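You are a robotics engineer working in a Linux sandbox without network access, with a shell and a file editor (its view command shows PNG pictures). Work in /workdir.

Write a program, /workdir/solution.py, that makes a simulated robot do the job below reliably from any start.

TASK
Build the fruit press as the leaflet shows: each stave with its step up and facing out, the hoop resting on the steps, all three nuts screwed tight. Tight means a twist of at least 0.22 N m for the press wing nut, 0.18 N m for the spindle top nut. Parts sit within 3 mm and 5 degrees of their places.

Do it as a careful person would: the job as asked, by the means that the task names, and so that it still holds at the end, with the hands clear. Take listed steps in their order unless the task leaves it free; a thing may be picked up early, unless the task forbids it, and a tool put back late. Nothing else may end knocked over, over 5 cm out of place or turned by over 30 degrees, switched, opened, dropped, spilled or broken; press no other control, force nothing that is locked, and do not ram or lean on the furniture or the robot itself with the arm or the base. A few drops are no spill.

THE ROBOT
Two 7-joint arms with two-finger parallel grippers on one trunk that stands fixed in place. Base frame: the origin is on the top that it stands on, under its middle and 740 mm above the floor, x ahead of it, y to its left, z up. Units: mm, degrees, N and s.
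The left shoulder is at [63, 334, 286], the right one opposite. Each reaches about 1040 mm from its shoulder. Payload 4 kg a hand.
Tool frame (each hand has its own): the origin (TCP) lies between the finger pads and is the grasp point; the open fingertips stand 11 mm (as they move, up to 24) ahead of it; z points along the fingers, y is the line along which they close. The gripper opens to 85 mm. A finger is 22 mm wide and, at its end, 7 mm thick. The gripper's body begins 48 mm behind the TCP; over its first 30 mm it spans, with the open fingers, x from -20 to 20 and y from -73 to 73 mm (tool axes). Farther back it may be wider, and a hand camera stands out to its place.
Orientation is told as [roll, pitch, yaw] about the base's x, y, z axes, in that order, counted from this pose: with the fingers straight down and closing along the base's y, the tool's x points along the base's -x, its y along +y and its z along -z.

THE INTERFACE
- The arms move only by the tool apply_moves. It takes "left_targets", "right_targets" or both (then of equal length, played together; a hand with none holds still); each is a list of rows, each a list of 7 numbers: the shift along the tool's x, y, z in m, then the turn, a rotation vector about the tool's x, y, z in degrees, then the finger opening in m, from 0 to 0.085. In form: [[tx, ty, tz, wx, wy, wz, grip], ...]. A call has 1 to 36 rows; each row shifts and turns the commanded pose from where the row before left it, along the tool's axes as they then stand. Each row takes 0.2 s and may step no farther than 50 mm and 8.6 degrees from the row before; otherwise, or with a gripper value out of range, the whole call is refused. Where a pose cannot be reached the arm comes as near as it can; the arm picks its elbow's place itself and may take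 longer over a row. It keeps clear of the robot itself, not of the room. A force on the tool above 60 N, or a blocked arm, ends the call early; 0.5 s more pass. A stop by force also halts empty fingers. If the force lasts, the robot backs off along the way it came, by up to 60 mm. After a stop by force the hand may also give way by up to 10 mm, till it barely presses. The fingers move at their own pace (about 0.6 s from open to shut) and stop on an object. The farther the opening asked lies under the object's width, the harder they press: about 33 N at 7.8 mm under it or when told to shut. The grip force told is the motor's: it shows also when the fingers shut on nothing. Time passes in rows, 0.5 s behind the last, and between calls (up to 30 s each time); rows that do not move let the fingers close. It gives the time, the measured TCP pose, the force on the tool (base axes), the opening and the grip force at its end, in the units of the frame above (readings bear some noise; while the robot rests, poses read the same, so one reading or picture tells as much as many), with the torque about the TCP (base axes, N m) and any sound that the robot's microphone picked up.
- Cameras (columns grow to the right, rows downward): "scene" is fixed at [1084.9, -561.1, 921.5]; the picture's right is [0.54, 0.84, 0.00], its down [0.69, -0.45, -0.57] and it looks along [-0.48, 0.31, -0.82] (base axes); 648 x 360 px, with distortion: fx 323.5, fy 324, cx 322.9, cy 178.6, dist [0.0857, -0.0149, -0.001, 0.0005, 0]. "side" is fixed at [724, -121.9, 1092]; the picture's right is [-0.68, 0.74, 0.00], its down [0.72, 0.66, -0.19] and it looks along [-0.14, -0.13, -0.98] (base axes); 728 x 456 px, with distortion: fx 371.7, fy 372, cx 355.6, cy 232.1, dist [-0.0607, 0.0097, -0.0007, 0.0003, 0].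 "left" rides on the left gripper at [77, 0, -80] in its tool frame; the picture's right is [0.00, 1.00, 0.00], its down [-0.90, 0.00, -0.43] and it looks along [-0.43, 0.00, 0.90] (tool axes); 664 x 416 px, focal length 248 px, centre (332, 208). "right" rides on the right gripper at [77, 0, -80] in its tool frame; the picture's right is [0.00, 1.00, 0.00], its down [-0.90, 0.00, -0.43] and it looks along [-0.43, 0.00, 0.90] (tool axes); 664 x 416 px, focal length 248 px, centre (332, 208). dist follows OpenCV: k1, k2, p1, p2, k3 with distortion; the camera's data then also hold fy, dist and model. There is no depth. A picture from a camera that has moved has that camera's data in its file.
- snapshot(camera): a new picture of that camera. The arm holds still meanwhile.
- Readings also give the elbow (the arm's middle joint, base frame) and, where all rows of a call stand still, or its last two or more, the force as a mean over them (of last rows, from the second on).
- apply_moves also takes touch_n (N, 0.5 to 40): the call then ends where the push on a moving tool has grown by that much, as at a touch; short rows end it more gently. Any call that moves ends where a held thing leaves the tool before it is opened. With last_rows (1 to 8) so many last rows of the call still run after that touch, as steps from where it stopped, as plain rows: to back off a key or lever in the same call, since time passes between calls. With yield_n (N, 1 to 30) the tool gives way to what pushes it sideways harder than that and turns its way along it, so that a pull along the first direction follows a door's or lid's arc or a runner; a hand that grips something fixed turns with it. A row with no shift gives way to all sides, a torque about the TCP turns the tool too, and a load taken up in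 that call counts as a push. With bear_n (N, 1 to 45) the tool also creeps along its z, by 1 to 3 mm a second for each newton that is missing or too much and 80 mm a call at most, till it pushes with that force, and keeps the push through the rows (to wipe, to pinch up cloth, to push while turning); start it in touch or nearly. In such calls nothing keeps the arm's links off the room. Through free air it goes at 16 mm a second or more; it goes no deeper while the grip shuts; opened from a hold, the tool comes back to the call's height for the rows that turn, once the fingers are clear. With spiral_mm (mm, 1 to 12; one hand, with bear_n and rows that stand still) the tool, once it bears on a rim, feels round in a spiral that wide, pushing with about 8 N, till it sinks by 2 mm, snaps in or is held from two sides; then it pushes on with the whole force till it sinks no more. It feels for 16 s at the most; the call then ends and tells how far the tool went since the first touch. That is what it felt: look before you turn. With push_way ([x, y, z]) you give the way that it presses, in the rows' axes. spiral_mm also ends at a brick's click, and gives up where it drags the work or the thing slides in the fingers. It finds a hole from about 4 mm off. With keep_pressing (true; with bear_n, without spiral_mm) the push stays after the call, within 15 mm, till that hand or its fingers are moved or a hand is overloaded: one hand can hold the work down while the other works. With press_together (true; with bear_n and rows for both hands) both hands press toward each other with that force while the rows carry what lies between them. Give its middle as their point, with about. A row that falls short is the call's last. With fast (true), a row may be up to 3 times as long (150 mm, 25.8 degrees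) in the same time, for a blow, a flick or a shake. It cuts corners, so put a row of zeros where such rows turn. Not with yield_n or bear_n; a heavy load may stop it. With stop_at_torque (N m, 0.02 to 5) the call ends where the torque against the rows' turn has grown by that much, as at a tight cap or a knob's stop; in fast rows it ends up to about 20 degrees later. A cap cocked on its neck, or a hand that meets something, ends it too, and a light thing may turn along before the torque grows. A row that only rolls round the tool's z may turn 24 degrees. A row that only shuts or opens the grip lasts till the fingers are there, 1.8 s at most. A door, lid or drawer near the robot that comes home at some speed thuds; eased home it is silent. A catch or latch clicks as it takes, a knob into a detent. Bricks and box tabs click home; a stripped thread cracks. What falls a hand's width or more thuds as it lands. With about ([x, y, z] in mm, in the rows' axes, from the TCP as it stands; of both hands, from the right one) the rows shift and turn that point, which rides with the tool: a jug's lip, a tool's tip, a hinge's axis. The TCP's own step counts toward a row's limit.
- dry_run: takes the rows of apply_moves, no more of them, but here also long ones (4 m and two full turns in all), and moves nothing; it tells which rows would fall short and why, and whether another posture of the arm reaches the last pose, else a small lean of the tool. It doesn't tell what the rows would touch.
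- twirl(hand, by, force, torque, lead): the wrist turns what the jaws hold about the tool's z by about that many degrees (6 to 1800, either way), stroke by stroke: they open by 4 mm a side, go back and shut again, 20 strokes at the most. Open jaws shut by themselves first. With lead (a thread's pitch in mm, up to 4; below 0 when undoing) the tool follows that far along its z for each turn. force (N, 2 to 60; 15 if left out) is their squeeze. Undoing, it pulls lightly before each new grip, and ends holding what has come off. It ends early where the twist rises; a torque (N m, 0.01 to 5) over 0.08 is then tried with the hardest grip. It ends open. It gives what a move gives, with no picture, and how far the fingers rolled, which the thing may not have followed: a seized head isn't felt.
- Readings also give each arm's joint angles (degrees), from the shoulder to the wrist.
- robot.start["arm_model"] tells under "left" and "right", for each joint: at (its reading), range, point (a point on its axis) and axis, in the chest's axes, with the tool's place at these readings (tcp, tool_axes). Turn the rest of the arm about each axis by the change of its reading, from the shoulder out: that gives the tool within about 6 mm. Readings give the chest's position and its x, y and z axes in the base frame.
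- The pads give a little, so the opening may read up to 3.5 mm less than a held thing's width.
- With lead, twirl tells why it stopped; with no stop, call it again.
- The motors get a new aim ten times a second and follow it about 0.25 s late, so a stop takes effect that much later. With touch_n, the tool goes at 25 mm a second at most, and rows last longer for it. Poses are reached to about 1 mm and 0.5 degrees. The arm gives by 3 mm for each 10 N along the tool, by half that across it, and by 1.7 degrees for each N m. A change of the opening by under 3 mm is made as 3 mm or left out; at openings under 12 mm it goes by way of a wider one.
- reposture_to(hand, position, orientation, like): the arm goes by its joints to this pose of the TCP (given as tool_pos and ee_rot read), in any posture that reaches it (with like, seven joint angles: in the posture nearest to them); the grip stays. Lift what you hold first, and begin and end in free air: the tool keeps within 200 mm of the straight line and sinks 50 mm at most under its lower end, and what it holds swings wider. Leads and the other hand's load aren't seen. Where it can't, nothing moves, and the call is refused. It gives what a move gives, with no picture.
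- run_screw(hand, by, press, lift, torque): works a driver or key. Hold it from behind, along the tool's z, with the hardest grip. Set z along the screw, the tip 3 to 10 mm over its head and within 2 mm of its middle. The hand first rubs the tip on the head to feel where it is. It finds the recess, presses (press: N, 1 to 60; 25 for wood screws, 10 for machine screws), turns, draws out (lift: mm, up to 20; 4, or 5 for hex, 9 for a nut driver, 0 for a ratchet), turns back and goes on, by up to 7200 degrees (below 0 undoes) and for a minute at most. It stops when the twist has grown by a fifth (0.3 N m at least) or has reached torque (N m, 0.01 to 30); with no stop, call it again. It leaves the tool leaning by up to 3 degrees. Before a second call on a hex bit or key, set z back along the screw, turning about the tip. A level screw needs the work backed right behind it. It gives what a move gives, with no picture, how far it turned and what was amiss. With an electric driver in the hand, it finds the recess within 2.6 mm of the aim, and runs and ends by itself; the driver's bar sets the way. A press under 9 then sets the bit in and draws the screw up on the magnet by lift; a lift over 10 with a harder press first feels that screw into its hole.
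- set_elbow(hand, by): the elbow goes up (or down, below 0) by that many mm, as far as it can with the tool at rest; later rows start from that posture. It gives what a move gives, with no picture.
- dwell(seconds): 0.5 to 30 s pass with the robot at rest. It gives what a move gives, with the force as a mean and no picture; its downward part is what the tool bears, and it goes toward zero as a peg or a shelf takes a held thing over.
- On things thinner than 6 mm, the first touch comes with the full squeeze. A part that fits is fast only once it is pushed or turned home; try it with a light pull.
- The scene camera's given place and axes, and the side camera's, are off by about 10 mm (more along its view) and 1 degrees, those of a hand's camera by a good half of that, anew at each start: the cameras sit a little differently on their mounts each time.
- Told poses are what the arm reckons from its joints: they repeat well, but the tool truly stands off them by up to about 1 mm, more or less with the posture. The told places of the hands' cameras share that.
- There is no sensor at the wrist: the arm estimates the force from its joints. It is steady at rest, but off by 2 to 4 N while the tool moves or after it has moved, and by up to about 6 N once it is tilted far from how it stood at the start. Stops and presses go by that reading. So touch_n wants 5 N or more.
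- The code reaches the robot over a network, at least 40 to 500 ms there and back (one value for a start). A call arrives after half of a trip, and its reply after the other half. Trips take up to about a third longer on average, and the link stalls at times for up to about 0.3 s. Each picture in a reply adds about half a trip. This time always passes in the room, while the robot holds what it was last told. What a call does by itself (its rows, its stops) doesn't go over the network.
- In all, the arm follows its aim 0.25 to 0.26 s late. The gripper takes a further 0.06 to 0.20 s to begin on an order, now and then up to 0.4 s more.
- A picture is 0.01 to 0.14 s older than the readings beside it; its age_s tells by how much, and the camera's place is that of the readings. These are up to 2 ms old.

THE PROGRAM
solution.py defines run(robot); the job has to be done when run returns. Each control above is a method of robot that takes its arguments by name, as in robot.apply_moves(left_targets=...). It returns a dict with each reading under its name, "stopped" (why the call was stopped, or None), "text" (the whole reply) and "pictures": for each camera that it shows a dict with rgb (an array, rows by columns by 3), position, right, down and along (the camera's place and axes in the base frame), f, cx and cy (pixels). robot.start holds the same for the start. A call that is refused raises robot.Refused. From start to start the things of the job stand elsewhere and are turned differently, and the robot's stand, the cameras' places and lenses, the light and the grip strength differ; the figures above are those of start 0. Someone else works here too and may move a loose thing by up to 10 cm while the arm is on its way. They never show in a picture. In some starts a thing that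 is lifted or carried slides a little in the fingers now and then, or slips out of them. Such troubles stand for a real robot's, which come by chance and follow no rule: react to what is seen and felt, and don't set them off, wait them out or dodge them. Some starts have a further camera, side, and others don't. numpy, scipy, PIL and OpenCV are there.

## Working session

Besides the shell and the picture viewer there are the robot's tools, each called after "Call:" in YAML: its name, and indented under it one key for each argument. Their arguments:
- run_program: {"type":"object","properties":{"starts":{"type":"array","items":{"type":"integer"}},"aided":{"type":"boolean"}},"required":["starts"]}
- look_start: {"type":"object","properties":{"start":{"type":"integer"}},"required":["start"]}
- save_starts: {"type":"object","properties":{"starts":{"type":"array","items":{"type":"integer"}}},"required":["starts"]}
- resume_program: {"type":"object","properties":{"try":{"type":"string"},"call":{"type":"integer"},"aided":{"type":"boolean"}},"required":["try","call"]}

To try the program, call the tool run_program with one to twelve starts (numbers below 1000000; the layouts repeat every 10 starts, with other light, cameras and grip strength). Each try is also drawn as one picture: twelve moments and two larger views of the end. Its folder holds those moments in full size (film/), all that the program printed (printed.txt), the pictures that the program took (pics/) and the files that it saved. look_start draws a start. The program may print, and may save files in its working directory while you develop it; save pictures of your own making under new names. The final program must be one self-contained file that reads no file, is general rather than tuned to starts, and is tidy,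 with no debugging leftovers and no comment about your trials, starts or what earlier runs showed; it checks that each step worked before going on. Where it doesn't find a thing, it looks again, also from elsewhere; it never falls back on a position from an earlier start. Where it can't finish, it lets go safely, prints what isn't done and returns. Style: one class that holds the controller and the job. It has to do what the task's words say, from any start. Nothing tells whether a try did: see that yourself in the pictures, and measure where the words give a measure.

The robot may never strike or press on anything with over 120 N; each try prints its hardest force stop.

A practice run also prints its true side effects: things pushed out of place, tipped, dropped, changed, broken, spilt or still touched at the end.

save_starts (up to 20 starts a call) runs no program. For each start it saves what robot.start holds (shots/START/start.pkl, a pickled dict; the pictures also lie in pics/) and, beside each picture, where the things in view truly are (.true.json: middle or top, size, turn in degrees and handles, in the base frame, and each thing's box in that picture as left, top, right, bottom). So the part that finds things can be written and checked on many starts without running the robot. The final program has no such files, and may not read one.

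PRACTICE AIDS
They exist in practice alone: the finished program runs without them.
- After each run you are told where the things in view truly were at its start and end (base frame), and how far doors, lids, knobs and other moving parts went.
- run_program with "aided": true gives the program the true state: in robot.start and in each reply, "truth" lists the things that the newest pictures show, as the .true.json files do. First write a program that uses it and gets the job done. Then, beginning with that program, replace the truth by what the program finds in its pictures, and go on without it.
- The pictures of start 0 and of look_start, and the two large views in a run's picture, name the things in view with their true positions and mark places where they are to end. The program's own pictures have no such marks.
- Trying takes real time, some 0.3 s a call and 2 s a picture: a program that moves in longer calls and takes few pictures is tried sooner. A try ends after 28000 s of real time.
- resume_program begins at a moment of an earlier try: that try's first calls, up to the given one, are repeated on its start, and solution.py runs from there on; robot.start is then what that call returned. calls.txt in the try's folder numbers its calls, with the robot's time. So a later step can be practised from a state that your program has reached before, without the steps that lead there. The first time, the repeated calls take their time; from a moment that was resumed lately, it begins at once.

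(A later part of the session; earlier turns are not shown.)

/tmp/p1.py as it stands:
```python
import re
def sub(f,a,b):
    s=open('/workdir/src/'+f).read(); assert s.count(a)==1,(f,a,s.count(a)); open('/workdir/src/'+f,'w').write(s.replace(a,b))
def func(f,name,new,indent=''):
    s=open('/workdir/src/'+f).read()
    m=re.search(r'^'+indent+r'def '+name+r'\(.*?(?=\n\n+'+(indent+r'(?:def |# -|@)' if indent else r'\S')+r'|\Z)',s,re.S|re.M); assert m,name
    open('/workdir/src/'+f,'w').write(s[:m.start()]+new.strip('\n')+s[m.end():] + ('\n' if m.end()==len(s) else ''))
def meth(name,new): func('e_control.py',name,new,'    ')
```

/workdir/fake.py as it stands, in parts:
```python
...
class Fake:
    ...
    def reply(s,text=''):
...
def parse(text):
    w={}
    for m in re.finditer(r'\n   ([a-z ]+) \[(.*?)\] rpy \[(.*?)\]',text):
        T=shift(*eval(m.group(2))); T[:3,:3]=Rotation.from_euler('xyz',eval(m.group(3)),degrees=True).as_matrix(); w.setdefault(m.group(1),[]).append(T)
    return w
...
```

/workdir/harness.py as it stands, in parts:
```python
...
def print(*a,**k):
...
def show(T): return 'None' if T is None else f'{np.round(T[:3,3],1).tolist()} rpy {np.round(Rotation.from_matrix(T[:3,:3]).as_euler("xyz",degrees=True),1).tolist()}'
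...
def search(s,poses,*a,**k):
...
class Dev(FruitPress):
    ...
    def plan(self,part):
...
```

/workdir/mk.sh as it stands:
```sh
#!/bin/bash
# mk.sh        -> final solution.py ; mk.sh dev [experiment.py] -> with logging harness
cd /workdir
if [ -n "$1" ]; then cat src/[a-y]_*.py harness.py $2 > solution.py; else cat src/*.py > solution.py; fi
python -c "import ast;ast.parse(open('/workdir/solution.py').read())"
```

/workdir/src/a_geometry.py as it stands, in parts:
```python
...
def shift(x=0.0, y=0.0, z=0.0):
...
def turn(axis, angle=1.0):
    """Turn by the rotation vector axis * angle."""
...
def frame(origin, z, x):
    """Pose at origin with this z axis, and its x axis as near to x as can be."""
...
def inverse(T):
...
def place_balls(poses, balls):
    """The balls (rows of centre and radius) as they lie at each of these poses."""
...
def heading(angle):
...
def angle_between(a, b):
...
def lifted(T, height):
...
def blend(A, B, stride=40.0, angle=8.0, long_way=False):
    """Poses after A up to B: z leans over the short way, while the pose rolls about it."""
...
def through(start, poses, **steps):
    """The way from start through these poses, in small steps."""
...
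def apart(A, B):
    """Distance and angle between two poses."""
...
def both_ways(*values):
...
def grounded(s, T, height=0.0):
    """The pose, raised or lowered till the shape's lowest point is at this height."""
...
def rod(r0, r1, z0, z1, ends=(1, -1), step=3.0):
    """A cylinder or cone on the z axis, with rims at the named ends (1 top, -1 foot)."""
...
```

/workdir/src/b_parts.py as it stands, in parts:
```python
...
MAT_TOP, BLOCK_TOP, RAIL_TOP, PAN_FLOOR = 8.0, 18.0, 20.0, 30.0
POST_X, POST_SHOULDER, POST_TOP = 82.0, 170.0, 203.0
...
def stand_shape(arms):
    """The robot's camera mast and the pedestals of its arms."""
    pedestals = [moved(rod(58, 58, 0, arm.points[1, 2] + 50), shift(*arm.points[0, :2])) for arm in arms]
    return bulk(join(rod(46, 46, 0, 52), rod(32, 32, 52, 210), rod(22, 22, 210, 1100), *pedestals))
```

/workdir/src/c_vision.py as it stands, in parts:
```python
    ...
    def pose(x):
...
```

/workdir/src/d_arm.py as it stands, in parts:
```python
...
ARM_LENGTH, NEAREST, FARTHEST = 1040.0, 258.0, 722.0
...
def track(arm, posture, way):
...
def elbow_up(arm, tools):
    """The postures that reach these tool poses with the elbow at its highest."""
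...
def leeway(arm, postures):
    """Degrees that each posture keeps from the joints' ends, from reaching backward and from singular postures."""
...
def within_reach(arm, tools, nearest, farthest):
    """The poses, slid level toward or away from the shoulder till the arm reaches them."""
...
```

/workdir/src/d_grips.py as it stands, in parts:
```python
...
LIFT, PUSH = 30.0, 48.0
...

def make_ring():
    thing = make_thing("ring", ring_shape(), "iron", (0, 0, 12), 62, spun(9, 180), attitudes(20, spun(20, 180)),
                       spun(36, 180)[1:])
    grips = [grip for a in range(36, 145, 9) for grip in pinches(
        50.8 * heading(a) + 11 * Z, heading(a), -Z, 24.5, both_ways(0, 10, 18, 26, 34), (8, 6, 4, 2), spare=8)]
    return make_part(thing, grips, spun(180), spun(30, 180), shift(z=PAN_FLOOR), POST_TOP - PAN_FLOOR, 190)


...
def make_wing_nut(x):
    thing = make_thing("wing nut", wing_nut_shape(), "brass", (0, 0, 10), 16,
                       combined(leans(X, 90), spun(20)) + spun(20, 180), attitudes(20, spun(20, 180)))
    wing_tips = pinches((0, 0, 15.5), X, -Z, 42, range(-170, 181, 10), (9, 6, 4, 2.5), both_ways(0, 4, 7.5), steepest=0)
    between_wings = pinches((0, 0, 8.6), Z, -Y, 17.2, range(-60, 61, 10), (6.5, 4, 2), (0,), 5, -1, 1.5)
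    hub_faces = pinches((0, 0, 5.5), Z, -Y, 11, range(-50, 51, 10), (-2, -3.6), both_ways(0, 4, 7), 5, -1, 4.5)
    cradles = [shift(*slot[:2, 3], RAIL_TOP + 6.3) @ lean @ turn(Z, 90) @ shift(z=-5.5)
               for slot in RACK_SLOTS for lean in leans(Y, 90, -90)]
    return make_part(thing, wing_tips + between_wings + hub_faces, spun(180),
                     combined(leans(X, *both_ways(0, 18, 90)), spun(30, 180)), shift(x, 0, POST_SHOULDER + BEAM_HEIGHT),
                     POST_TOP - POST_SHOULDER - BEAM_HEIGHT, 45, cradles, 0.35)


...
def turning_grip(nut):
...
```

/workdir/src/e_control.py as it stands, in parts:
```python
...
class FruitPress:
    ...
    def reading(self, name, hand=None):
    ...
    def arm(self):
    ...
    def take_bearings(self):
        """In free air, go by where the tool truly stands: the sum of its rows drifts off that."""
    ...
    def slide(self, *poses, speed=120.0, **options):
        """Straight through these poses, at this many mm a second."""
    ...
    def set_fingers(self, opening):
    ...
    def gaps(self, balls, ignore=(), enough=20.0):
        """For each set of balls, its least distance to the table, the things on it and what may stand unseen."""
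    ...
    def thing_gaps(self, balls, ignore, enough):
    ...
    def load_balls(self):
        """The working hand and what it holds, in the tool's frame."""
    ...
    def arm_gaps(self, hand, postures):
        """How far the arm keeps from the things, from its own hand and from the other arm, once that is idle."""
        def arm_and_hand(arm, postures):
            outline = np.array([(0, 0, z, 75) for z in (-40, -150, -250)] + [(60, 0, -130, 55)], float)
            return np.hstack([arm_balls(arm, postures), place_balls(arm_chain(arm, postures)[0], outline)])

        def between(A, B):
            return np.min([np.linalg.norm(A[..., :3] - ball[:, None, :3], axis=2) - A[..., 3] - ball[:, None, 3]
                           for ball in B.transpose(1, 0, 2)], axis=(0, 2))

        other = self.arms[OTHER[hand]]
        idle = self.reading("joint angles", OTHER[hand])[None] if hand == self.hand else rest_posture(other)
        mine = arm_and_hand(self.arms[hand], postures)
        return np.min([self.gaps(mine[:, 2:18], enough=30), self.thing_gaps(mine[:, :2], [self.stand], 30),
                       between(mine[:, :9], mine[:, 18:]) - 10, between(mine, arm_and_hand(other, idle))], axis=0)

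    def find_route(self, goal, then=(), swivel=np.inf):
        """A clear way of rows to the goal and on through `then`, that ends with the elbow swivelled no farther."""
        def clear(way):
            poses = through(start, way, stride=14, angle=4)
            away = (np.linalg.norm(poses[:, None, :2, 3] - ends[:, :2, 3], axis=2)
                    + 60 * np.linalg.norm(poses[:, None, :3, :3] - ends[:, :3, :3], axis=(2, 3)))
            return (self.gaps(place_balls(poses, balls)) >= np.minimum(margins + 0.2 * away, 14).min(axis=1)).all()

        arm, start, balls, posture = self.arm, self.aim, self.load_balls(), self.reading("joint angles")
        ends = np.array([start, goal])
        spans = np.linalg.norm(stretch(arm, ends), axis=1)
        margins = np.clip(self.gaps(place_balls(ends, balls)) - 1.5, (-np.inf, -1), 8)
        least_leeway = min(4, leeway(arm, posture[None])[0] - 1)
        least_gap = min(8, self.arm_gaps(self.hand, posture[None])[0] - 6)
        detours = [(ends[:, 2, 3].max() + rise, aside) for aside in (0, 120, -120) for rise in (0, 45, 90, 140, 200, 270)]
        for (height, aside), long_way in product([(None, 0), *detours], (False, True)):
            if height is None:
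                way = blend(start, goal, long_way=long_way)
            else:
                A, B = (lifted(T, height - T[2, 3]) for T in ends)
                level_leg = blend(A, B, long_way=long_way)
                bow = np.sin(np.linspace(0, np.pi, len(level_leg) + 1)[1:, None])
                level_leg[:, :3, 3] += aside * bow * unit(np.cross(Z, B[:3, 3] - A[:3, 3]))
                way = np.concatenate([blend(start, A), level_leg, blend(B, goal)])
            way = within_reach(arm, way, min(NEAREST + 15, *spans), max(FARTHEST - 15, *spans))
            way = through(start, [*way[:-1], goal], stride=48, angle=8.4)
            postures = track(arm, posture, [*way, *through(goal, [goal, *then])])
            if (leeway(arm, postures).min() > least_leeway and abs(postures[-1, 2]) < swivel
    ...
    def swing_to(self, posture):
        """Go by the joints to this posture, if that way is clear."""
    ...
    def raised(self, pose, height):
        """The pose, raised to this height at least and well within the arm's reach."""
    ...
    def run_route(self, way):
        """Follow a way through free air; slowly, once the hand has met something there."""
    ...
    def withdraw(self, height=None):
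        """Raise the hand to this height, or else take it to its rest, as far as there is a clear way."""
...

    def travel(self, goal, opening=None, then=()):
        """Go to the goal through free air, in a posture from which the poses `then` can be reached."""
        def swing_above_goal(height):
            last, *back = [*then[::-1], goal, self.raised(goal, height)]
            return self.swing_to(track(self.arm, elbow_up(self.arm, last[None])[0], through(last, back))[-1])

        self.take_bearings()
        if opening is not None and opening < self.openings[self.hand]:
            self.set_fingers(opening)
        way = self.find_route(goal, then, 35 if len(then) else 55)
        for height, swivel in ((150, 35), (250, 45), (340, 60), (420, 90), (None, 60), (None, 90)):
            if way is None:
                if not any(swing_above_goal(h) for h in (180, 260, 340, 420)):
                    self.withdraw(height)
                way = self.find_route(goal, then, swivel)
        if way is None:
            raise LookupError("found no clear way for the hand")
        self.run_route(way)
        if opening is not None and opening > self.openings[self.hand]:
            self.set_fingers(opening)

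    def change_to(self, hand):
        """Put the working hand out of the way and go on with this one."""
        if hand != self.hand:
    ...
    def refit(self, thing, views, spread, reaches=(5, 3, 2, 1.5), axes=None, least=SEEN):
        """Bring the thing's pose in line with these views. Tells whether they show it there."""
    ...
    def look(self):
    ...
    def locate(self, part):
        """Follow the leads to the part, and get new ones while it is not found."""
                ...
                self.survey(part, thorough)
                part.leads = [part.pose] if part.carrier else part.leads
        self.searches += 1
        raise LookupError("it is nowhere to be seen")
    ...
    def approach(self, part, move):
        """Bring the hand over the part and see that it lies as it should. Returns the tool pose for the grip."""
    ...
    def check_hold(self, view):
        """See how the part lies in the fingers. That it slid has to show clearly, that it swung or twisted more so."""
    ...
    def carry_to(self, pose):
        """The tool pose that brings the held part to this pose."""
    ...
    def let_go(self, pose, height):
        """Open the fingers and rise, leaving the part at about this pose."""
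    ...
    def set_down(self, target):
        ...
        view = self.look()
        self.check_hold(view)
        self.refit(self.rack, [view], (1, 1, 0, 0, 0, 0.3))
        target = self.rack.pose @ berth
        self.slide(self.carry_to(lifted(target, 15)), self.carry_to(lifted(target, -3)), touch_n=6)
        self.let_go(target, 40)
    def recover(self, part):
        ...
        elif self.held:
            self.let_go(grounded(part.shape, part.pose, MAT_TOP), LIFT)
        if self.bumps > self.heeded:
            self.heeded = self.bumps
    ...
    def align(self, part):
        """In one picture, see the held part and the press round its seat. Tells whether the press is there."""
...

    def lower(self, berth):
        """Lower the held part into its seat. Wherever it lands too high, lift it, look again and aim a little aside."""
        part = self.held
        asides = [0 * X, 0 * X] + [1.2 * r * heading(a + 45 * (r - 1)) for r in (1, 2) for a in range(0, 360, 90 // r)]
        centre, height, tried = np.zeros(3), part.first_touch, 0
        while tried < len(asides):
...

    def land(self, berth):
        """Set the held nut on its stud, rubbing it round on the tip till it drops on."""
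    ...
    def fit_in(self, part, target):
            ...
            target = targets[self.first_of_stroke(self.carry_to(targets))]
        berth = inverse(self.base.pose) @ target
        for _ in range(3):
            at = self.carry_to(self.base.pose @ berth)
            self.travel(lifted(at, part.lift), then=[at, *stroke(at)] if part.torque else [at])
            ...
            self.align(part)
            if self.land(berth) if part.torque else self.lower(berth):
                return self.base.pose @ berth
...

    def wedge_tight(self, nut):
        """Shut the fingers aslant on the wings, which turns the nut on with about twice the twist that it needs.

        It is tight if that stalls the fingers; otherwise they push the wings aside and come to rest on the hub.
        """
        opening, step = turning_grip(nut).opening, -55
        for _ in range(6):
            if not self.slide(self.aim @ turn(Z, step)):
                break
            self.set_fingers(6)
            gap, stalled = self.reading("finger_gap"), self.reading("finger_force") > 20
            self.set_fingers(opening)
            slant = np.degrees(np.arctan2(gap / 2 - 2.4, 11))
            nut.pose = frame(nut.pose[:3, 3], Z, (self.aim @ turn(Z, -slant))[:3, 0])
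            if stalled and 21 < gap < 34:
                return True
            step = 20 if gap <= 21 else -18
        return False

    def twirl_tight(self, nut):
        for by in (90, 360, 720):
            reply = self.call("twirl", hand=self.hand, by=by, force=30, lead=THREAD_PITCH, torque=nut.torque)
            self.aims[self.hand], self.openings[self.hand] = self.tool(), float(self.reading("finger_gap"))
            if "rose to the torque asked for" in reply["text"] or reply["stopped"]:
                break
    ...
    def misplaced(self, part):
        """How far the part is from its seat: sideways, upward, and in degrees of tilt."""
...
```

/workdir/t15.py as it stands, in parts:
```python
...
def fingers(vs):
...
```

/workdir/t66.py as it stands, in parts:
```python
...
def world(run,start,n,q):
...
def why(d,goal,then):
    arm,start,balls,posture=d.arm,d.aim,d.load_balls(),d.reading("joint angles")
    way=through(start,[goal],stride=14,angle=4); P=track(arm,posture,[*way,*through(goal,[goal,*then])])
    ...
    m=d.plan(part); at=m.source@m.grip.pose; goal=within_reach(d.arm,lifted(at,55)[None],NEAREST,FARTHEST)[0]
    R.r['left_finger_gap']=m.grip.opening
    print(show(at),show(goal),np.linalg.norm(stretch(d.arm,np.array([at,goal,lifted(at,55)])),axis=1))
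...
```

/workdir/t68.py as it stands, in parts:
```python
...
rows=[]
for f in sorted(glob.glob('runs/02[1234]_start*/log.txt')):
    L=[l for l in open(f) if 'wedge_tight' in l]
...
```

```bash
cd /workdir && cat > /tmp/e1.py <<'EOF'
exec(open('/tmp/p1.py').read())
E='e_control.py'
meth('wedge_tight','''
    def wedge_tight(self, nut):
        """Shut the fingers aslant on the wings, which turns the nut on, till the arm feels twist enough.

        On a loose nut the fingers push the wings aside and come to rest on the hub; set too steeply, they just grip.
        """
        def gap_and_twist(opening):
            self.set_fingers(opening)
            return self.reading("finger_gap"), self.reading("ft_torque")[2]

        tool = self.aim @ turn(Z, -55)
        for _ in range(7):
            self.take_bearings()
            if not self.slide(tool):
                break
            before = self.reading("ft_torque")[2]
            (gap, twist), (_, after) = gap_and_twist(6), gap_and_twist(turning_grip(nut).opening)
            slant = np.degrees(np.arctan2(gap / 2 - 2.4, 11))
            nut.pose = frame(nut.pose[:3, 3], Z, (tool @ turn(Z, -slant))[:3, 0])
            if twist - (before + after) / 2 > nut.torque:
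                return True
            tool = tool @ turn(Z, np.interp(gap, (17, 20, 25, 38), (20, 8, -9, -18)))
        return False
''')
sub('d_grips.py',"45, cradles, 0.35)","45, cradles, 0.48)")
sub('d_grips.py','''        50.8 * heading(a) + 11 * Z, heading(a), -Z, 24.5, both_ways(0, 10, 18, 26, 34), (8, 6, 4, 2), spare=8)]''',
'''        50.8 * heading(a) + 11 * Z, heading(a), -Z, 24.5, both_ways(0, 10, 18, 26, 34), (8, 6, 4, 2), spare=8,
        cost=max(abs(a - 90) - 36, 0) / 3)]''')
sub('d_grips.py','''def make_ring():
''','''def make_ring():
    """Gripped near an ear, the ring is apt to twist in the fingers."""
''')
sub(E,'''    def lower(self, berth):
        """Lower the held part into its seat. Wherever it lands too high, lift it, look again and aim a little aside."""''',
'''    def lower(self, berth, height=None):
        """Lower the held part into its seat. Where it lands too high, lift it, look again and aim a little aside."""''')
sub(E,"centre, height, tried = np.zeros(3), part.first_touch, 0","centre, height, tried = np.zeros(3), height or part.first_touch, 0")
sub(E,'''    def land(self, berth):''','''    def thread(self, berth):
        """Lower the held ring over the posts. An ear caught on a post's shoulder just tips it, so look for that."""
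        def at(height, aside=0 * X):
            return self.carry_to(lifted(self.base.pose @ berth @ shift(*aside), shoulder + height))

        ring, shoulder = self.held, POST_SHOULDER - PAN_FLOOR
        for aside in (0 * X, 0 * X, 1.2 * Y, -1.2 * Y, 1.2 * X, -1.2 * X):
            self.slide(at(6), touch_n=11)
            if not self.align(ring):
                break
            passed = self.slide(at(3, aside), at(-9, aside), speed=10, touch_n=11)
            self.check_hold(self.look())
            if passed and angle_between(ring.pose[:3, 2], Z) < 2.2:
                return self.lower(berth @ shift(*aside), shoulder - 15)
            self.slide(lifted(self.aim, 24), speed=40)
            self.check_hold(self.look())
        return False

    def land(self, berth):''')
sub(E,'''        berth = inverse(self.base.pose) @ target
        for _ in range(3):''','''        berth = inverse(self.base.pose) @ target
        bring_home = self.land if part.torque else self.thread if part is self.ring else self.lower
        for _ in range(3):''')
sub(E,"if self.land(berth) if part.torque else self.lower(berth):","if bring_home(berth):")
sub(E,'''        self.check_hold(view)
        if not self.refit(self.base, [view], (3, 3''','''        self.check_hold(view)
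        if apart(part.in_hand, inverse(part.grip.pose))[1] > 25:
            raise RuntimeError("it has swung too far in the fingers")
        if not self.refit(self.base, [view], (3, 3''')
sub(E,'''            self.let_go(grounded(part.shape, part.pose, MAT_TOP), LIFT)
''','''            leads = [grounded(part.shape, part.pose, MAT_TOP)]
            if self.misplaced(part)[0] < 20:
                leads = [part.pose, self.base.pose @ part.seat, *leads]
            self.let_go(leads[0], LIFT)
            part.leads = leads
''')
sub(E,'''                part.leads = [part.pose] if part.carrier else part.leads
''','''                part.leads = [part.pose] if part.carrier else part.leads + [self.base.pose @ part.seat] * thorough
''')
sub(E,'''        detours = [(ends[:, 2, 3].max() + rise, aside) for aside in (0, 120, -120) for rise in (0, 45, 90, 140, 200, 270)]
        for (height, aside), long_way in product([(None, 0), *detours], (False, True)):''',
'''        heights = ends[:, 2, 3].max() + (0, 45, 90, 140, 200, 270)
        bends = (0, np.inf), (120, np.inf), (-120, np.inf), (0, 520), (0, 440)
        for ((aside, span), height), long_way in product([(bends[0], None), *product(bends, heights)], (False, True)):''')
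sub(E,'''                A, B = (lifted(T, height - T[2, 3]) for T in ends)
''','''                A, B = within_reach(arm, np.array([lifted(T, height - T[2, 3]) for T in ends]), 0, span)
''')
sub(E,'''"""A clear way of rows to the goal and on through `then`, that ends with the elbow swivelled no farther."""''',
'''"""A clear way of rows to the goal and on through `then`, that ends with the elbow swivelled no farther.

        It runs straight, or else level at some height: bowed aside, or drawn in toward the shoulder.
        """''')
sub('b_parts.py',"rod(58, 58, 0, arm.points[1, 2] + 50)","rod(58, 74, 0, arm.points[1, 2] + 50)")
EOF
python /tmp/e1.py && grep -n "def lifted" -A6 src/a_geometry.py && grep -n "def bulk" -A6 src/a_geometry.py && grep -n "def gaps_to" -A25 src/a_geometry.py
```

```text
91:def lifted(T, height):
92-    return shift(z=height) @ T
93-
94-
95-def blend(A, B, stride=40.0, angle=8.0, long_way=False):
96-    """Poses after A up to B: z leans over the short way, while the pose rolls about it."""
97-    lean = swing(A[:3, 2], B[:3, 2])
169:def bulk(s):
170-    """The shape without anything to match in a picture."""
171-    return shape(solids=s.solids)
172-
173-
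174-def cropped(s, centre, radius):
175-    """The shape with only those edges and outlines that lie near the centre."""
289:def gaps_to(s, T, balls, enough):
290-    """For each set of balls (rows of centre and radius), its distance to the shape at pose T."""
291-    h = hulls(s)
292-    result = np.full(len(balls), float(enough))
293-    centres = place(inverse(T), balls[..., :3])
294-    outside = np.maximum(h.low - centres, centres - h.high).max(axis=-1)
295-    which, ball = np.nonzero(outside - balls[..., 3] < enough)
296-    centres, radii = centres[which, ball], balls[which, ball, 3]
297-    for planes, low, high in zip(h.planes, h.lows, h.highs):
298-        rough = np.linalg.norm(np.maximum(np.maximum(low - centres, centres - high), 0), axis=1)
299-        near = rough - radii < enough
300-        if near.any():
301-            depth = (centres[near] @ planes[:, :3].T + planes[:, 3]).max(axis=1)
302-            np.minimum.at(result, which[near], np.where(depth > 0, np.maximum(depth, rough[near]), depth) - radii[near])
303-    return result
304-
305-
306-def visible_edges(s, T, eye, others=(), most=1500):
307-    """Points and directions, in the shape's frame, of the edges and outlines that the eye sees."""
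308-    local = place(inverse(T), eye)
309-    facing = (np.einsum("nfk,nk->nf", s.edges[:, 2:], unit(local - s.edges[:, 0])) > 0.03).any(axis=1)
310-    points, ways = [s.edges[facing, 0]], [s.edges[facing, 1]]
311-    for cone in s.cones:
312-        a, b, ra, rb = cone[:3], cone[3:6], cone[6], cone[7]
313-        axis, length = unit(b - a), distance(a, b)
314-        height = (local - a) @ axis
```

```bash
cd /workdir && ./mk.sh dev && cat > t69.py <<'EOF'
from t66 import *
for run,start,n in ((24,72,323),(24,75,304),(24,73,449)):
    R,d,part=world(run,start,n,{}); d.hand='right'; part.tries=0
    t=time.time()
    try:
        m=d.plan(part); d.approach(part,m); print('OK',time.time()-t)
    except LookupError as e: print('FAIL',e)
for start in range(70,80):
    n=min(int(f[2:-4]) for f in os.listdir(f'/workdir/runs/024_start{start}') if f.startswith('at'))
    R,d,part=world(24,start,n,{}); d.hand='right'; d.plan(part)
EOF
export OMP_NUM_THREADS=1; time python t69.py 2>&1 | grep -v "refit\|snap" | sed -e 's/  */ /g' | cut -c1-220
```

```text
PLAN wing nut left final False score -1.4 w34.0R grip [15.4, 19.7, 8.3] rpy [130.1, -48.8, 107.6] tilt 30->30 to [465.9, 59.7, 11.0] rpy [89.4, -23.9, -4.5] 8.9s
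#324 t0.9 r change_to.travel 1 at [ 387.9 -564.9 400. ] [ -0. 0. 145.] F [0. 0. 0.] Tz 0.0 gap 85.0 0.0 J [-36 12 0 76 0 92 1]
#325 t0.9 r change_to.swing_to at [ 387.9 -564.9 400. ] [ -0. 0. 145.] F [0. 0. 0.] Tz 0.0 gap 85.0 0.0 J [-36 12 0 76 0 92 1]
#326 t0.9 l travel.swing_to at [ 111.8 -213.8 420. ] [ -0. -30. -170.] F [0. 0. 0.] Tz 0.0 gap 38.0 0.0 J [ 69 36 1 43 -31 106 -85]
#327 t0.9 l travel.swing_to at [ 111.8 -213.8 420. ] [ -0. -30. -170.] F [0. 0. 0.] Tz 0.0 gap 38.0 0.0 J [ 69 36 1 43 -31 106 -85]
#328 t0.9 l travel.swing_to at [ 111.8 -213.8 420. ] [ -0. -30. -170.] F [0. 0. 0.] Tz 0.0 gap 38.0 0.0 J [ 69 36 1 43 -31 106 -85]
#329 t0.9 l travel.swing_to at [ 111.8 -213.8 420. ] [ -0. -30. -170.] F [0. 0. 0.] Tz 0.0 gap 38.0 0.0 J [ 69 36 1 43 -31 106 -85]
#330 t0.9 l travel.swing_to at [ 111.8 -213.8 420. ] [ -0. -30. -170.] F [0. 0. 0.] Tz 0.0 gap 38.0 0.0 J [ 69 36 1 43 -31 106 -85]
#331 t0.9 l travel.swing_to at [ 111.8 -213.8 420. ] [ -0. -30. -170.] F [0. 0. 0.] Tz 0.0 gap 38.0 0.0 J [ 69 36 1 43 -31 106 -85]
FAIL found no clear way for the hand
PLAN wing nut left final False score -32.4 w11 grip [11.7, 24.8, 5.5] rpy [90.0, 0.0, 140.0] tilt 22->40 to [265.8, -186.6, 26.3] rpy [90.0, 0.0, 89.1] 14.9s
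#305 t0.9 r change_to.travel 1 at [ 387.7 -564.7 400. ] [ -0. 0. 145.] F [0. 0. 0.] Tz 0.0 gap 85.0 0.0 J [-36 12 0 76 0 92 1]
#306 t0.9 r change_to.swing_to at [ 387.7 -564.7 400. ] [ -0. 0. 145.] F [0. 0. 0.] Tz 0.0 gap 85.0 0.0 J [-36 12 0 76 0 92 1]
#307 t0.9 l travel.swing_to at [ 120.9 -235.1 420. ] [ 0.9 -21.7 -156.9] F [0. 0. 0.] Tz 0.0 gap 21.0 0.1 J [ 73 34 1 43 -23 100 -100]
#308 t0.9 l travel.swing_to at [ 120.9 -235.1 420. ] [ 0.9 -21.7 -156.9] F [0. 0. 0.] Tz 0.0 gap 21.0 0.1 J [ 73 34 1 43 -23 100 -100]
#309 t0.9 l travel.swing_to at [ 120.9 -235.1 420. ] [ 0.9 -21.7 -156.9] F [0. 0. 0.] Tz 0.0 gap 21.0 0.1 J [ 73 34 1 43 -23 100 -100]
#310 t0.9 l travel.swing_to at [ 120.9 -235.1 420. ] [ 0.9 -21.7 -156.9] F [0. 0. 0.] Tz 0.0 gap 21.0 0.1 J [ 73 34 1 43 -23 100 -100]
#311 t0.9 l travel.swing_to at [ 120.9 -235.1 420. ] [ 0.9 -21.7 -156.9] F [0. 0. 0.] Tz 0.0 gap 21.0 0.1 J [ 73 34 1 43 -23 100 -100]
#312 t0.9 l travel.swing_to at [ 120.9 -235.1 420. ] [ 0.9 -21.7 -156.9] F [0. 0. 0.] Tz 0.0 gap 21.0 0.1 J [ 73 34 1 43 -23 100 -100]
FAIL found no clear way for the hand
PLAN wing nut right final False score -1.1 w16.0R grip [-8.7, 24.7, -2.1] rpy [134.5, 22.4, -106.6] tilt 40->40 to [348.3, 36.6, 21.0] rpy [128.5, 0.2, 131.6] 46.9s
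#450 t0.9 r set_fingers.set_fingers 1 at [ 387.8 -564.9 400. ] [ -0. 0. 145.] F [0. 0. 0.] Tz 0.0 gap 24.0 0.0 J [-36 12 0 75 0 92 1]
#451 t0.9 r travel.swing_to at [ 112.8 -204. 180. ] [-30.7 27. 14. ] F [0. 0. 0.] Tz 0.0 gap 24.0 0.0 J [ 67 22 0 123 0 75 135]
#452 t2.2 r approach.travel 3 at [ 112.8 -204. 90.7] [-30.7 27. 14. ] F [0. 0. 0.] Tz 0.0 gap 24.0 0.0 J [ 67 35 0 128 0 57 135]
OK 47.784066915512085
PLAN ring right final True score -0.8 w24.5 grip [19.0, 47.2, 30.8] rpy [-0.0, 10.0, -18.0] tilt 10->10 to [558.0, -176.1, 30.0] rpy [0.0, 0.0, 5.1] 2.6s
PLAN ring right final True score -3.3 w24.5 grip [12.0, 50.9, 29.3] rpy [0.0, -34.0, -27.0] tilt 34->34 to [558.5, -165.1, 30.0] rpy [0.0, 0.0, 2.7] 2.3s
PLAN ring right final True score -1.3 w24.5 grip [-17.5, 48.1, 30.1] rpy [0.0, -18.0, -153.0] tilt 18->18 to [564.4, -190.5, 30.0] rpy [0.0, 0.0, -5.2] 2.3s
PLAN ring right final True score 0.3 w24.5 grip [19.0, 47.2, 30.8] rpy [-0.0, 10.0, -18.0] tilt 10->10 to [554.5, -160.0, 30.0] rpy [0.0, 0.0, -0.5] 2.5s
PLAN ring right final True score -2.6 w24.5 grip [12.0, 50.9, 29.3] rpy [0.0, 34.0, 153.0] tilt 34->34 to [550.1, -168.2, 30.0] rpy [0.0, 0.0, 0.1] 2.5s
PLAN ring right final True score -0.2 w24.5 grip [19.0, 47.2, 30.8] rpy [-0.0, 10.0, -18.0] tilt 10->10 to [550.2, -168.4, 30.0] rpy [0.0, 0.0, 0.0] 2.6s
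PLAN ring left final True score -2.8 w24.5 grip [27.0, 43.2, 30.8] rpy [0.0, -10.0, -36.0] tilt 10->10 to [368.7, 131.1, 30.0] rpy [0.0, 0.0, -137.9] 4.9s
PLAN ring right final False score -7.8 w24.5 grip [14.7, 49.1, 32.0] rpy [0.0, 18.0, -9.0] tilt 18->18 to [431.8, 56.9, 0.0] rpy [0.0, 0.0, 150.0] 6.5s
PLAN ring right final True score -3.5 w24.5 grip [-22.7, 46.3, 29.1] rpy [0.0, -26.0, -144.0] tilt 26->26 to [549.6, -169.3, 30.0] rpy [0.0, 0.0, -0.0] 2.3s
PLAN ring left final True score -4.0 w24.5 grip [26.8, 43.4, 32.8] rpy [0.0, -10.0, -36.0] tilt 10->10 to [365.9, 129.9, 30.0] rpy [0.0, 0.0, -135.5] 4.1s
real	2m17.758s
user	2m17.068s
sys	0m0.551s
```

```bash
cd /workdir && cat > t69.py <<'EOF'
from t66 import *
def pose_of(line):
    m=re.search(r'\[(.*?)\] rpy \[(.*?)\]',line); T=shift(*eval(m.group(1))); T[:3,:3]=Rotation.from_euler('xyz',eval(m.group(2)),degrees=True).as_matrix(); return T
if sys.argv[1]=='ring':
  for run,start in [(24,s) for s in range(70,80)]+[(23,67),(23,68),(22,57),(22,58)]:
    D=f'/workdir/runs/0{run}_start{start}'
    n=min(int(f[2:-4]) for f in os.listdir(D) if f.startswith('at'))
    R,d,part=world(run,start,n,{}); d.hand='right'; part.pose=pose_of([l for l in open(D+'/log.txt') if l.startswith('EXAMINED ring')][0]); print(start,end=' '); d.plan(part)
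else:
  for run,start,n in ((24,72,323),(24,75,304)):
    R,d,part=world(run,start,n,{}); d.hand='left'; part.tries=0
    m=d.plan(part); at=m.source@m.grip.pose; goal=within_reach(d.arm,lifted(at,55)[None],NEAREST,FARTHEST)[0]
    R.r['left_finger_gap']=m.grip.opening; d.readings=R.reply(); arm=d.arm; start_=d.aim; balls=d.load_balls(); posture=d.reading('joint angles')
    ends=np.array([start_,goal]); print('end gaps',d.gaps(place_balls(ends,balls)))
    for span,long_way in product((520,440),(0,1)):
        A,B=within_reach(arm,np.array([lifted(T,400-T[2,3]) for T in ends]),0,span)
        way=np.concatenate([blend(start_,A),blend(A,B,long_way=long_way),blend(B,goal)]); P=track(arm,posture,way)
        print(span,long_way,show(B)); print(' leeway',leeway(arm,P).round().astype(int)); print(' armgap',d.arm_gaps(d.hand,P).round().astype(int)); print(' gaps',d.gaps(place_balls(way,balls)).round().astype(int)); print(' last',P[-1].round())
EOF
export OMP_NUM_THREADS=1; time python t69.py ring 2>&1 | sed -e 's/  */ /g' | cut -c1-150;  python t69.py way 2>&1 | sed -e 's/  */ /g' | cut -c1-250
```

```text
70 PLAN ring right final True score -0.7 w24.5 grip [19.0, 47.2, 30.8] rpy [-0.0, 10.0, -18.0] tilt 10->10 to [558.0, -176.1, 30.0] rpy [0.0, 0.0, 5.1
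71 PLAN ring right final True score -3.3 w24.5 grip [12.0, 50.9, 29.3] rpy [0.0, -34.0, -27.0] tilt 34->34 to [558.5, -165.1, 30.0] rpy [0.0, 0.0, 2.7
72 PLAN ring right final True score -1.4 w24.5 grip [-17.5, 48.1, 30.1] rpy [0.0, -18.0, -153.0] tilt 18->18 to [564.4, -190.5, 30.0] rpy [0.0, 0.0, -
73 PLAN ring right final True score 0.3 w24.5 grip [19.0, 47.2, 30.8] rpy [-0.0, 10.0, -18.0] tilt 10->10 to [554.5, -160.0, 30.0] rpy [0.0, 0.0, -0.5
74 PLAN ring right final True score -2.7 w24.5 grip [12.0, 50.9, 29.3] rpy [0.0, 34.0, 153.0] tilt 34->34 to [550.1, -168.2, 30.0] rpy [0.0, 0.0, 0.1]
75 PLAN ring right final True score -0.2 w24.5 grip [19.0, 47.2, 30.8] rpy [-0.0, 10.0, -18.0] tilt 10->10 to [550.2, -168.4, 30.0] rpy [0.0, 0.0, 0.0
76 PLAN ring left final True score -2.8 w24.5 grip [27.0, 43.2, 30.8] rpy [0.0, -10.0, -36.0] tilt 10->10 to [368.7, 131.1, 30.0] rpy [0.0, 0.0, -137.
77 PLAN ring right final False score -7.8 w24.5 grip [14.7, 49.1, 32.0] rpy [0.0, 18.0, -9.0] tilt 18->18 to [431.8, 56.9, 0.0] rpy [0.0, 0.0, 150.0] 
78 PLAN ring right final True score -3.5 w24.5 grip [-22.7, 46.3, 29.1] rpy [0.0, -26.0, -144.0] tilt 26->26 to [549.6, -169.3, 30.0] rpy [0.0, 0.0, -
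79 PLAN ring left final True score -2.8 w24.5 grip [27.0, 43.2, 30.8] rpy [0.0, -10.0, -36.0] tilt 10->10 to [365.9, 129.9, 30.0] rpy [0.0, 0.0, -135.
67 PLAN ring right final False score -7.8 w24.5 grip [14.7, 49.1, 32.0] rpy [0.0, 18.0, -9.0] tilt 18->18 to [431.0, 57.6, 0.0] rpy [0.0, 0.0, 150.0] 
68 PLAN ring right final True score -3.5 w24.5 grip [-22.7, 46.3, 29.1] rpy [0.0, -26.0, -144.0] tilt 26->26 to [550.3, -169.5, 30.0] rpy [0.0, 0.0, 0
57 PLAN ring right final False score -7.8 w24.5 grip [14.7, 49.1, 32.0] rpy [0.0, 18.0, -9.0] tilt 18->18 to [431.0, 57.8, 0.0] rpy [0.0, 0.0, 150.0] 
58 PLAN ring right final True score -3.6 w24.5 grip [-22.7, 46.3, 29.1] rpy [0.0, -26.0, -144.0] tilt 26->26 to [550.5, -169.4, 30.0] rpy [0.0, 0.0, -
PLAN wing nut left final False score -0.4 w34.0R grip [15.4, 19.7, 8.3] rpy [130.1, -48.8, 107.6] tilt 30->30 to [465.9, 59.7, 11.0] rpy [89.4, -23.9, -4.5] 8.6s
end gaps [20. 3.4]
520 0 [36.0, -20.0, 400.0] rpy [180.0, 30.0, 10.0]
 leeway [ 39 40 40 37 33 29 26 22 19 16 14 13 13 15 18 2 1 4 1 -2 -4 -7 -9 -12 -14 -16 -18 -19 -21]
 armgap [ 30 30 30 30 30 30 30 30 30 30 30 30 30 30 30 30 30 30 30 28 7 -12 -29 -37 -60 -54 -39 -26 -9]
 gaps [ 20 20 20 20 20 20 20 20 20 20 20 20 20 20 20 20 18 -10 7 20 20 20 20 20 20 20 14 5 3]
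 last [ -93. -66. -126. 60. -73. 94. -48.]
520 1 [36.0, -20.0, 400.0] rpy [180.0, 30.0, 10.0]
 leeway [ 39 40 40 39 38 36 35 34 33 31 30 29 27 26 25 23 22 20 18 17 15 9 2 -4 -10 -16 -21 -25 -30 -34 -38 -42 -46 -50 -53 -57 -60 -63 -66
 -69 -72 -76 -79 -82 -86 -89 -88 -89 -95 -102 -109 -116 -124 -132 -141 -150 -159]
 armgap [ 30 30 30 30 30 30 30 30 30 30 30 30 30 30 30 30 30 30 30 30 30 30 30 30 27 22 15 9 -5 -26 -46 -65 -64 -48 -52 -60 -67 -75 -80 -82 -84 -87 -87 -85 -85 -87 -90 -89 -92
 -85 -69 -49 -26 -10 -10 -5 2]
 gaps [ 20 20 20 20 20 20 20 20 20 20 20 20 20 20 20 20 20 20 20 20 20 20 20 20 20 20 20 20 20 20 20 20 20 20 20 20 20 20 20 20 20 13 9 10 2 -10 7 20 20
 20 20 20 20 20 14 5 3]
 last [ -96. -102. -39. 60. 13. 223. -256.]
440 0 [-13.1, 105.5, 400.0] rpy [180.0, 30.0, 10.0]
 leeway [ 39 40 39 38 36 33 27 21 14 8 2 -3 -8 -13 -18 -23 -19 -15 -13 -11 -10 -9 -8 -6 -4 -1 2 5 7]
 armgap [ 30 30 30 30 30 30 30 27 6 -11 -22 -23 -20 -10 2 15 21 17 -9 -36 -57 -63 -42 -29 -29 -44 -60 -58 -39]
 gaps [ 20 20 20 20 20 20 20 20 20 20 20 20 20 20 20 20 6 -9 -12 -12 7 20 20 20 20 20 20 7 3]
 last [-88. -77. -98. 60. -97. 111. -47.]
440 1 [-13.1, 105.5, 400.0] rpy [180.0, 30.0, 10.0]
 leeway [ 39 40 39 38 36 33 32 30 29 27 26 24 22 21 19 17 15 13 11 8 6 4 1 -1 -3 -5 -7 -8 -10 -11 -12 -12 -13 -12 -12 -11 -10 -9 -7 -9 -11 -13 -15 -17 -19 -21 -23 -25 -26
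 -25 -24 -23 -22 -22 -21 -20 -19 -18 -17 -16 -14 -12]
 armgap [ 30 30 30 30 30 30 30 30 30 30 30 30 30 30 24 19 13 7 0 -6 -13 -20 -26 -32 -38 -43 -48 -53 -57 -59 -60 -58 -56 -51 -45 -37 -29 -20 -10 0 10 17 14 12 10 11 11 13 14
 2 6 10 13 15 17 18 19 20 22 23 26 29]
 gaps [ 20 20 20 20 20 20 20 20 20 20 20 20 20 20 20 20 20 20 20 20 20 20 20 20 20 20 20 20 20 20 20 20 20 20 20 20 20 20 20 20 20 20 20 20 20 20 20 20 20
 6 -9 -12 -12 7 20 20 20 20 20 20 7 3]
 last [-132. -101. 51. 63. 91. 105. -120.]
PLAN wing nut left final False score -37.4 w11 grip [11.7, 24.8, 5.5] rpy [90.0, 0.0, 140.0] tilt 22->40 to [265.8, -186.6, 26.3] rpy [90.0, 0.0, 89.1] 14.8s
end gaps [20. 7.2]
520 0 [56.1, -29.2, 400.0] rpy [179.1, 21.7, 23.1]
 leeway [ 39 40 40 37 34 31 28 25 22 20 18 17 16 17 18 20 14 10 11 12 8 4 1 -1 -4 -6 -8 -10 -12 -14]
 armgap [ 30 30 30 30 30 30 30 30 30 30 30 30 30 30 30 30 30 30 29 10 -10 -26 -46 -63 -54 -50 -57 -64 -46 -27]
 gaps [20 20 20 20 20 20 20 20 20 20 20 20 20 20 20 20 20 16 20 20 20 20 20 20 20 20 8 0 0 7]
 last [ -90. -69. -119. 53. -76. 90. -67.]
520 1 [56.1, -29.2, 400.0] rpy [179.1, 21.7, 23.1]
 leeway [ 39 40 40 39 38 37 36 35 34 33 32 31 30 29 27 26 25 23 22 20 18 12 5 -1 -7 -13 -18 -23 -28 -32 -37 -41 -45 -49 -52 -56 -59 -62 -66
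 -69 -72 -75 -79 -82 -86 -90 -93 -93 -93 -100 -107 -115 -123 -131 -140 -148 -157 -167 -177]
 armgap [ 30 30 30 30 30 30 30 30 30 30 30 30 30 30 30 30 30 30 30 30 30 30 30 30 30 30 21 0 -22 -42 -59 -60 -45 -38 -49 -57 -65 -74 -81 -83 -84 -88 -89 -87 -84 -87 -88 -88 -92
 -87 -72 -52 -28 -17 -16 -13 -11 -7 1]
 gaps [20 20 20 20 20 20 20 20 20 20 20 20 20 20 20 20 20 20 20 20 20 20 20 20 20 20 20 20 20 20 20 20 20 20 20 20 20 20 20 20 20 20 20 20 20 18 16 20 20 20 20 20 20 20 20 8 0 0 7]
 last [ -95. -99. -36. 53. 18. 235. -269.]
440 0 [10.9, 114.5, 400.0] rpy [179.1, 21.7, 23.1]
 leeway [ 39 40 40 38 36 33 28 22 17 11 6 0 -5 -11 -16 -22 -20 -19 -18 -17 -17 -17 -16 -14 -11 -8 -4 0 5 9 15]
 armgap [ 30 30 30 30 30 30 30 30 12 -3 -14 -17 -15 -10 -2 6 13 9 -6 -33 -54 -63 -45 -27 -13 -15 -28 -43 -60 -68 -46]
 gaps [20 20 20 20 20 20 20 20 20 20 20 20 20 20 20 20 20 14 5 3 18 20 20 20 20 20 20 16 4 -1 7]
 last [ -86. -81. -85. 52. -107. 107. -69.]
440 1 [10.9, 114.5, 400.0] rpy [179.1, 21.7, 23.1]
 leeway [ 39 40 40 38 36 33 32 31 29 28 27 25 24 22 20 19 17 15 12 10 8 6 3 1 -1 -4 -6 -8 -9 -11 -12 -13 -13 -14 -14 -13 -12 -11 -11 -13 -16 -18 -20 -23 -25 -27 -29 -32 -34
 -36 -34 -32 -31 -29 -28 -26 -25 -24 -22 -21 -19 -17 -15 -13 -9]
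 armgap [ 30 30 30 30 30 30 30 30 30 30 30 30 30 30 29 24 19 13 7 1 -6 -12 -19 -25 -32 -38 -43 -49 -54 -59 -62 -64 -63 -61 -57 -51 -44 -36 -27 -18 -8 2 13 20 19 18 17 15 14
 15 18 19 9 0 -9 -14 -11 -7 -4 -1 2 6 9 13 17]
 gaps [20 20 20 20 20 20 20 20 20 20 20 20 20 20 20 20 20 20 20 20 20 20 20 20 20 20 20 20 20 20 20 20 20 20 20 20 20 20 20 20 20 20 20 20 20 20 20 20 20 20 20 14 5 3 18 20 20 20 20 20 20 16 4 -1 7]
 last [-129. -92. 65. 55. 90. 95. -130.]
real	1m8.969s
user	1m8.239s
sys	0m0.737s
```

```bash
cd /workdir && cat > /tmp/e2.py <<'EOF'
exec(open('/tmp/p1.py').read())
E='e_control.py'
sub(E,'''        heights = ends[:, 2, 3].max() + (0, 45, 90, 140, 200, 270)
        bends = (0, np.inf), (120, np.inf), (-120, np.inf), (0, 520), (0, 440)
        for ((aside, span), height), long_way in product([(bends[0], None), *product(bends, heights)], (False, True)):''',
'''        detours = product((0, 120, -120), ends[:, 2, 3].max() + (0, 45, 90, 140, 200, 270))
        for (aside, height), long_way in product([(0, None), *detours], (False, True)):''')
sub(E,'''                A, B = within_reach(arm, np.array([lifted(T, height - T[2, 3]) for T in ends]), 0, span)
''','''                A, B = (lifted(T, height - T[2, 3]) for T in ends)
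''')
sub(E,'''"""A clear way of rows to the goal and on through `then`, that ends with the elbow swivelled no farther.

        It runs straight, or else level at some height: bowed aside, or drawn in toward the shoulder.
        """''','''"""A clear way of rows to the goal and on through `then`, that ends with the elbow swivelled no farther."""''')
sub(E,"self.gaps(mine[:, 2:18], enough=30), self.thing_gaps(mine[:, :2], [self.stand], 30),","self.gaps(mine[:, 3:18], enough=30), self.thing_gaps(mine[:, :3], [self.stand], 30),")
meth('travel','''
    def travel(self, goal, opening=None, then=()):
        """Go to the goal through free air, in a posture from which the poses `then` can be reached."""
        def swing_above_goal(height, ahead):
            last, *back = [*then[::-1], goal, self.raised(shift(ahead) @ goal, height)]
            return self.swing_to(track(self.arm, elbow_up(self.arm, last[None])[0], through(last, back))[-1])

        self.take_bearings()
        if opening is not None and opening < self.openings[self.hand]:
            self.set_fingers(opening)
        way = self.find_route(goal, then, 35 if len(then) else 55)
        for height, ahead, swivel in ((150, 0, 35), (250, 100, 45), (340, 200, 60), (420, 0, 90), (None, 150, 60),
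                                      (None, 0, 90)):
            if way is None:
                if not any(swing_above_goal(h, ahead) for h in (180, 260, 340, 420)):
                    self.withdraw(height)
                way = self.find_route(goal, then, swivel)
        if way is None:
            raise LookupError("found no clear way for the hand")
        self.run_route(way)
        if opening is not None and opening > self.openings[self.hand]:
            self.set_fingers(opening)
''')
EOF
python /tmp/e2.py && ./mk.sh dev && cat > t70.py <<'EOF'
from t66 import *
for run,start,n in ((24,72,323),(24,75,304),(24,73,449)):
    R,d,part=world(run,start,n,{}); d.hand='left'; part.tries=0
    t=time.time()
    try:
        m=d.plan(part); d.approach(part,m); print('OK',time.time()-t)
    except LookupError as e: print('FAIL',e)
EOF
export OMP_NUM_THREADS=1; time python t70.py 2>&1 | grep -v "refit\|snap" | sed -e 's/  */ /g' | cut -c1-220;  python t69.py ring 2>&1 | sed -e 's/  */ /g' | cut -c1-130
```

```text
PLAN wing nut left final False score -0.4 w30.0R grip [15.5, 20.9, 13.9] rpy [159.8, -58.9, 83.5] tilt 30->30 to [465.9, 59.7, 16.0] rpy [89.4, -23.9, -4.5] 10.6s
#324 t0.9 l travel.withdraw 1 at [387.6 564.7 400. ] [ 0. 0. -145.] F [0. 0. 0.] Tz 0.0 gap 38.0 0.0 J [-36 12 0 76 0 92 1]
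#325 t0.9 l travel.swing_to at [ 234.3 -286.4 260. ] [ -0. -30. -150.] F [0. 0. 0.] Tz 0.0 gap 38.0 0.0 J [ 62 47 5 51 -34 84 -85]
#326 t2.6 l approach.travel 5 at [ 134.3 -286.4 96.4] [ 0. -30. -150.] F [0. 0. 0.] Tz 0.0 gap 38.0 0.0 J [ 69 51 1 76 -38 55 -76]
OK 12.033550500869751
PLAN wing nut left final False score -28.2 w11 grip [11.7, 24.8, 5.5] rpy [90.0, 0.0, 140.0] tilt 22->40 to [213.8, -185.8, 26.3] rpy [90.0, 0.0, 89.1] 23.6s
#305 t0 l travel.swing_to at [ 120.9 -235.1 420. ] [ 0.9 -21.7 -156.9] F [0. 0. 0.] Tz 0.0 gap 21.0 0.1 J [ 73 34 1 43 -23 100 -100]
#306 t0 l travel.swing_to at [ 214.2 -255.6 340. ] [ 0.9 -21.7 -156.9] F [0. 0. 0.] Tz 0.0 gap 21.0 0.1 J [ 65 42 1 43 -23 95 -89]
#307 t2.1 l approach.travel 7 at [ 153.4 -338.3 98.9] [ 0.9 -21.7 -156.9] F [0. 0. 0.] Tz 0.0 gap 21.0 0.0 J [ 72 58 0 54 -24 66 -86]
OK 24.941866397857666
PLAN wing nut left final False score -0.9 w16.0R grip [-0.3, 15.6, -14.1] rpy [177.2, 1.4, -92.0] tilt 50->50 to [380.0, 47.0, 21.0] rpy [128.5, 0.2, -48.4] 67.2s
#450 t0.9 l set_fingers.set_fingers 1 at [387.5 564.7 400. ] [ 0. 0. -145.] F [0. 0. 0.] Tz 0.0 gap 24.0 0.0 J [-36 12 0 76 0 92 1]
#451 t0.9 l travel.swing_to at [ 127.4 -213.3 260. ] [-0. 50. -0.] F [0. 0. 0.] Tz 0.0 gap 24.0 0.0 J [ 61 50 0 58 -42 99 123]
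#452 t2.6 l approach.travel 5 at [ 127.4 -213.3 91. ] [-0. 50. -0.] F [0. 0. 0.] Tz 0.0 gap 24.0 0.0 J [ 61 62 0 65 -42 85 136]
OK 67.78322267532349
70 PLAN ring right final True score -0.7 w24.5 grip [19.0, 47.2, 30.8] rpy [-0.0, 10.0, -18.0] tilt 10->10 to [558.0, -176.1, 30.0
71 PLAN ring right final True score -1.2 w24.5 grip [-17.5, 48.1, 30.1] rpy [0.0, -18.0, -153.0] tilt 18->18 to [558.5, -165.1, 30
72 PLAN ring right final True score -1.4 w24.5 grip [-17.5, 48.1, 30.1] rpy [0.0, -18.0, -153.0] tilt 18->18 to [564.4, -190.5, 30
73 PLAN ring right final True score 0.3 w24.5 grip [19.0, 47.2, 30.8] rpy [-0.0, 10.0, -18.0] tilt 10->10 to [554.5, -160.0, 30.0]
74 PLAN ring right final True score -1.1 w24.5 grip [-17.5, 48.1, 30.1] rpy [0.0, -18.0, -153.0] tilt 18->18 to [550.1, -168.2, 30
75 PLAN ring right final True score -0.2 w24.5 grip [19.0, 47.2, 30.8] rpy [-0.0, 10.0, -18.0] tilt 10->10 to [550.2, -168.4, 30.0
76 PLAN ring left final True score -2.8 w24.5 grip [27.0, 43.2, 30.8] rpy [0.0, -10.0, -36.0] tilt 10->10 to [368.7, 131.1, 30.0] 
77 PLAN ring right final False score -6.6 w24.5 grip [6.8, 50.8, 32.0] rpy [0.0, 18.0, -0.0] tilt 18->18 to [431.8, 56.9, 0.0] rpy
78 PLAN ring right final True score -3.5 w24.5 grip [-22.7, 46.3, 29.1] rpy [0.0, -26.0, -144.0] tilt 26->26 to [549.6, -169.3, 30
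79 PLAN ring left final True score -2.8 w24.5 grip [27.0, 43.2, 30.8] rpy [0.0, -10.0, -36.0] tilt 10->10 to [365.9, 129.9, 30.0] 
67 PLAN ring right final False score -6.5 w24.5 grip [6.8, 50.8, 32.0] rpy [0.0, 18.0, -0.0] tilt 18->18 to [431.0, 57.6, 0.0] rpy
68 PLAN ring right final True score -3.5 w24.5 grip [-22.7, 46.3, 29.1] rpy [0.0, -26.0, -144.0] tilt 26->26 to [550.3, -169.5, 30
57 PLAN ring right final False score -6.6 w24.5 grip [6.8, 50.8, 32.0] rpy [0.0, 18.0, -0.0] tilt 18->18 to [431.0, 57.8, 0.0] rpy
58 PLAN ring right final True score -3.6 w24.5 grip [-22.7, 46.3, 29.1] rpy [0.0, -26.0, -144.0] tilt 26->26 to [550.5, -169.4, 30
real	1m49.200s
user	1m48.643s
sys	0m0.550s
```

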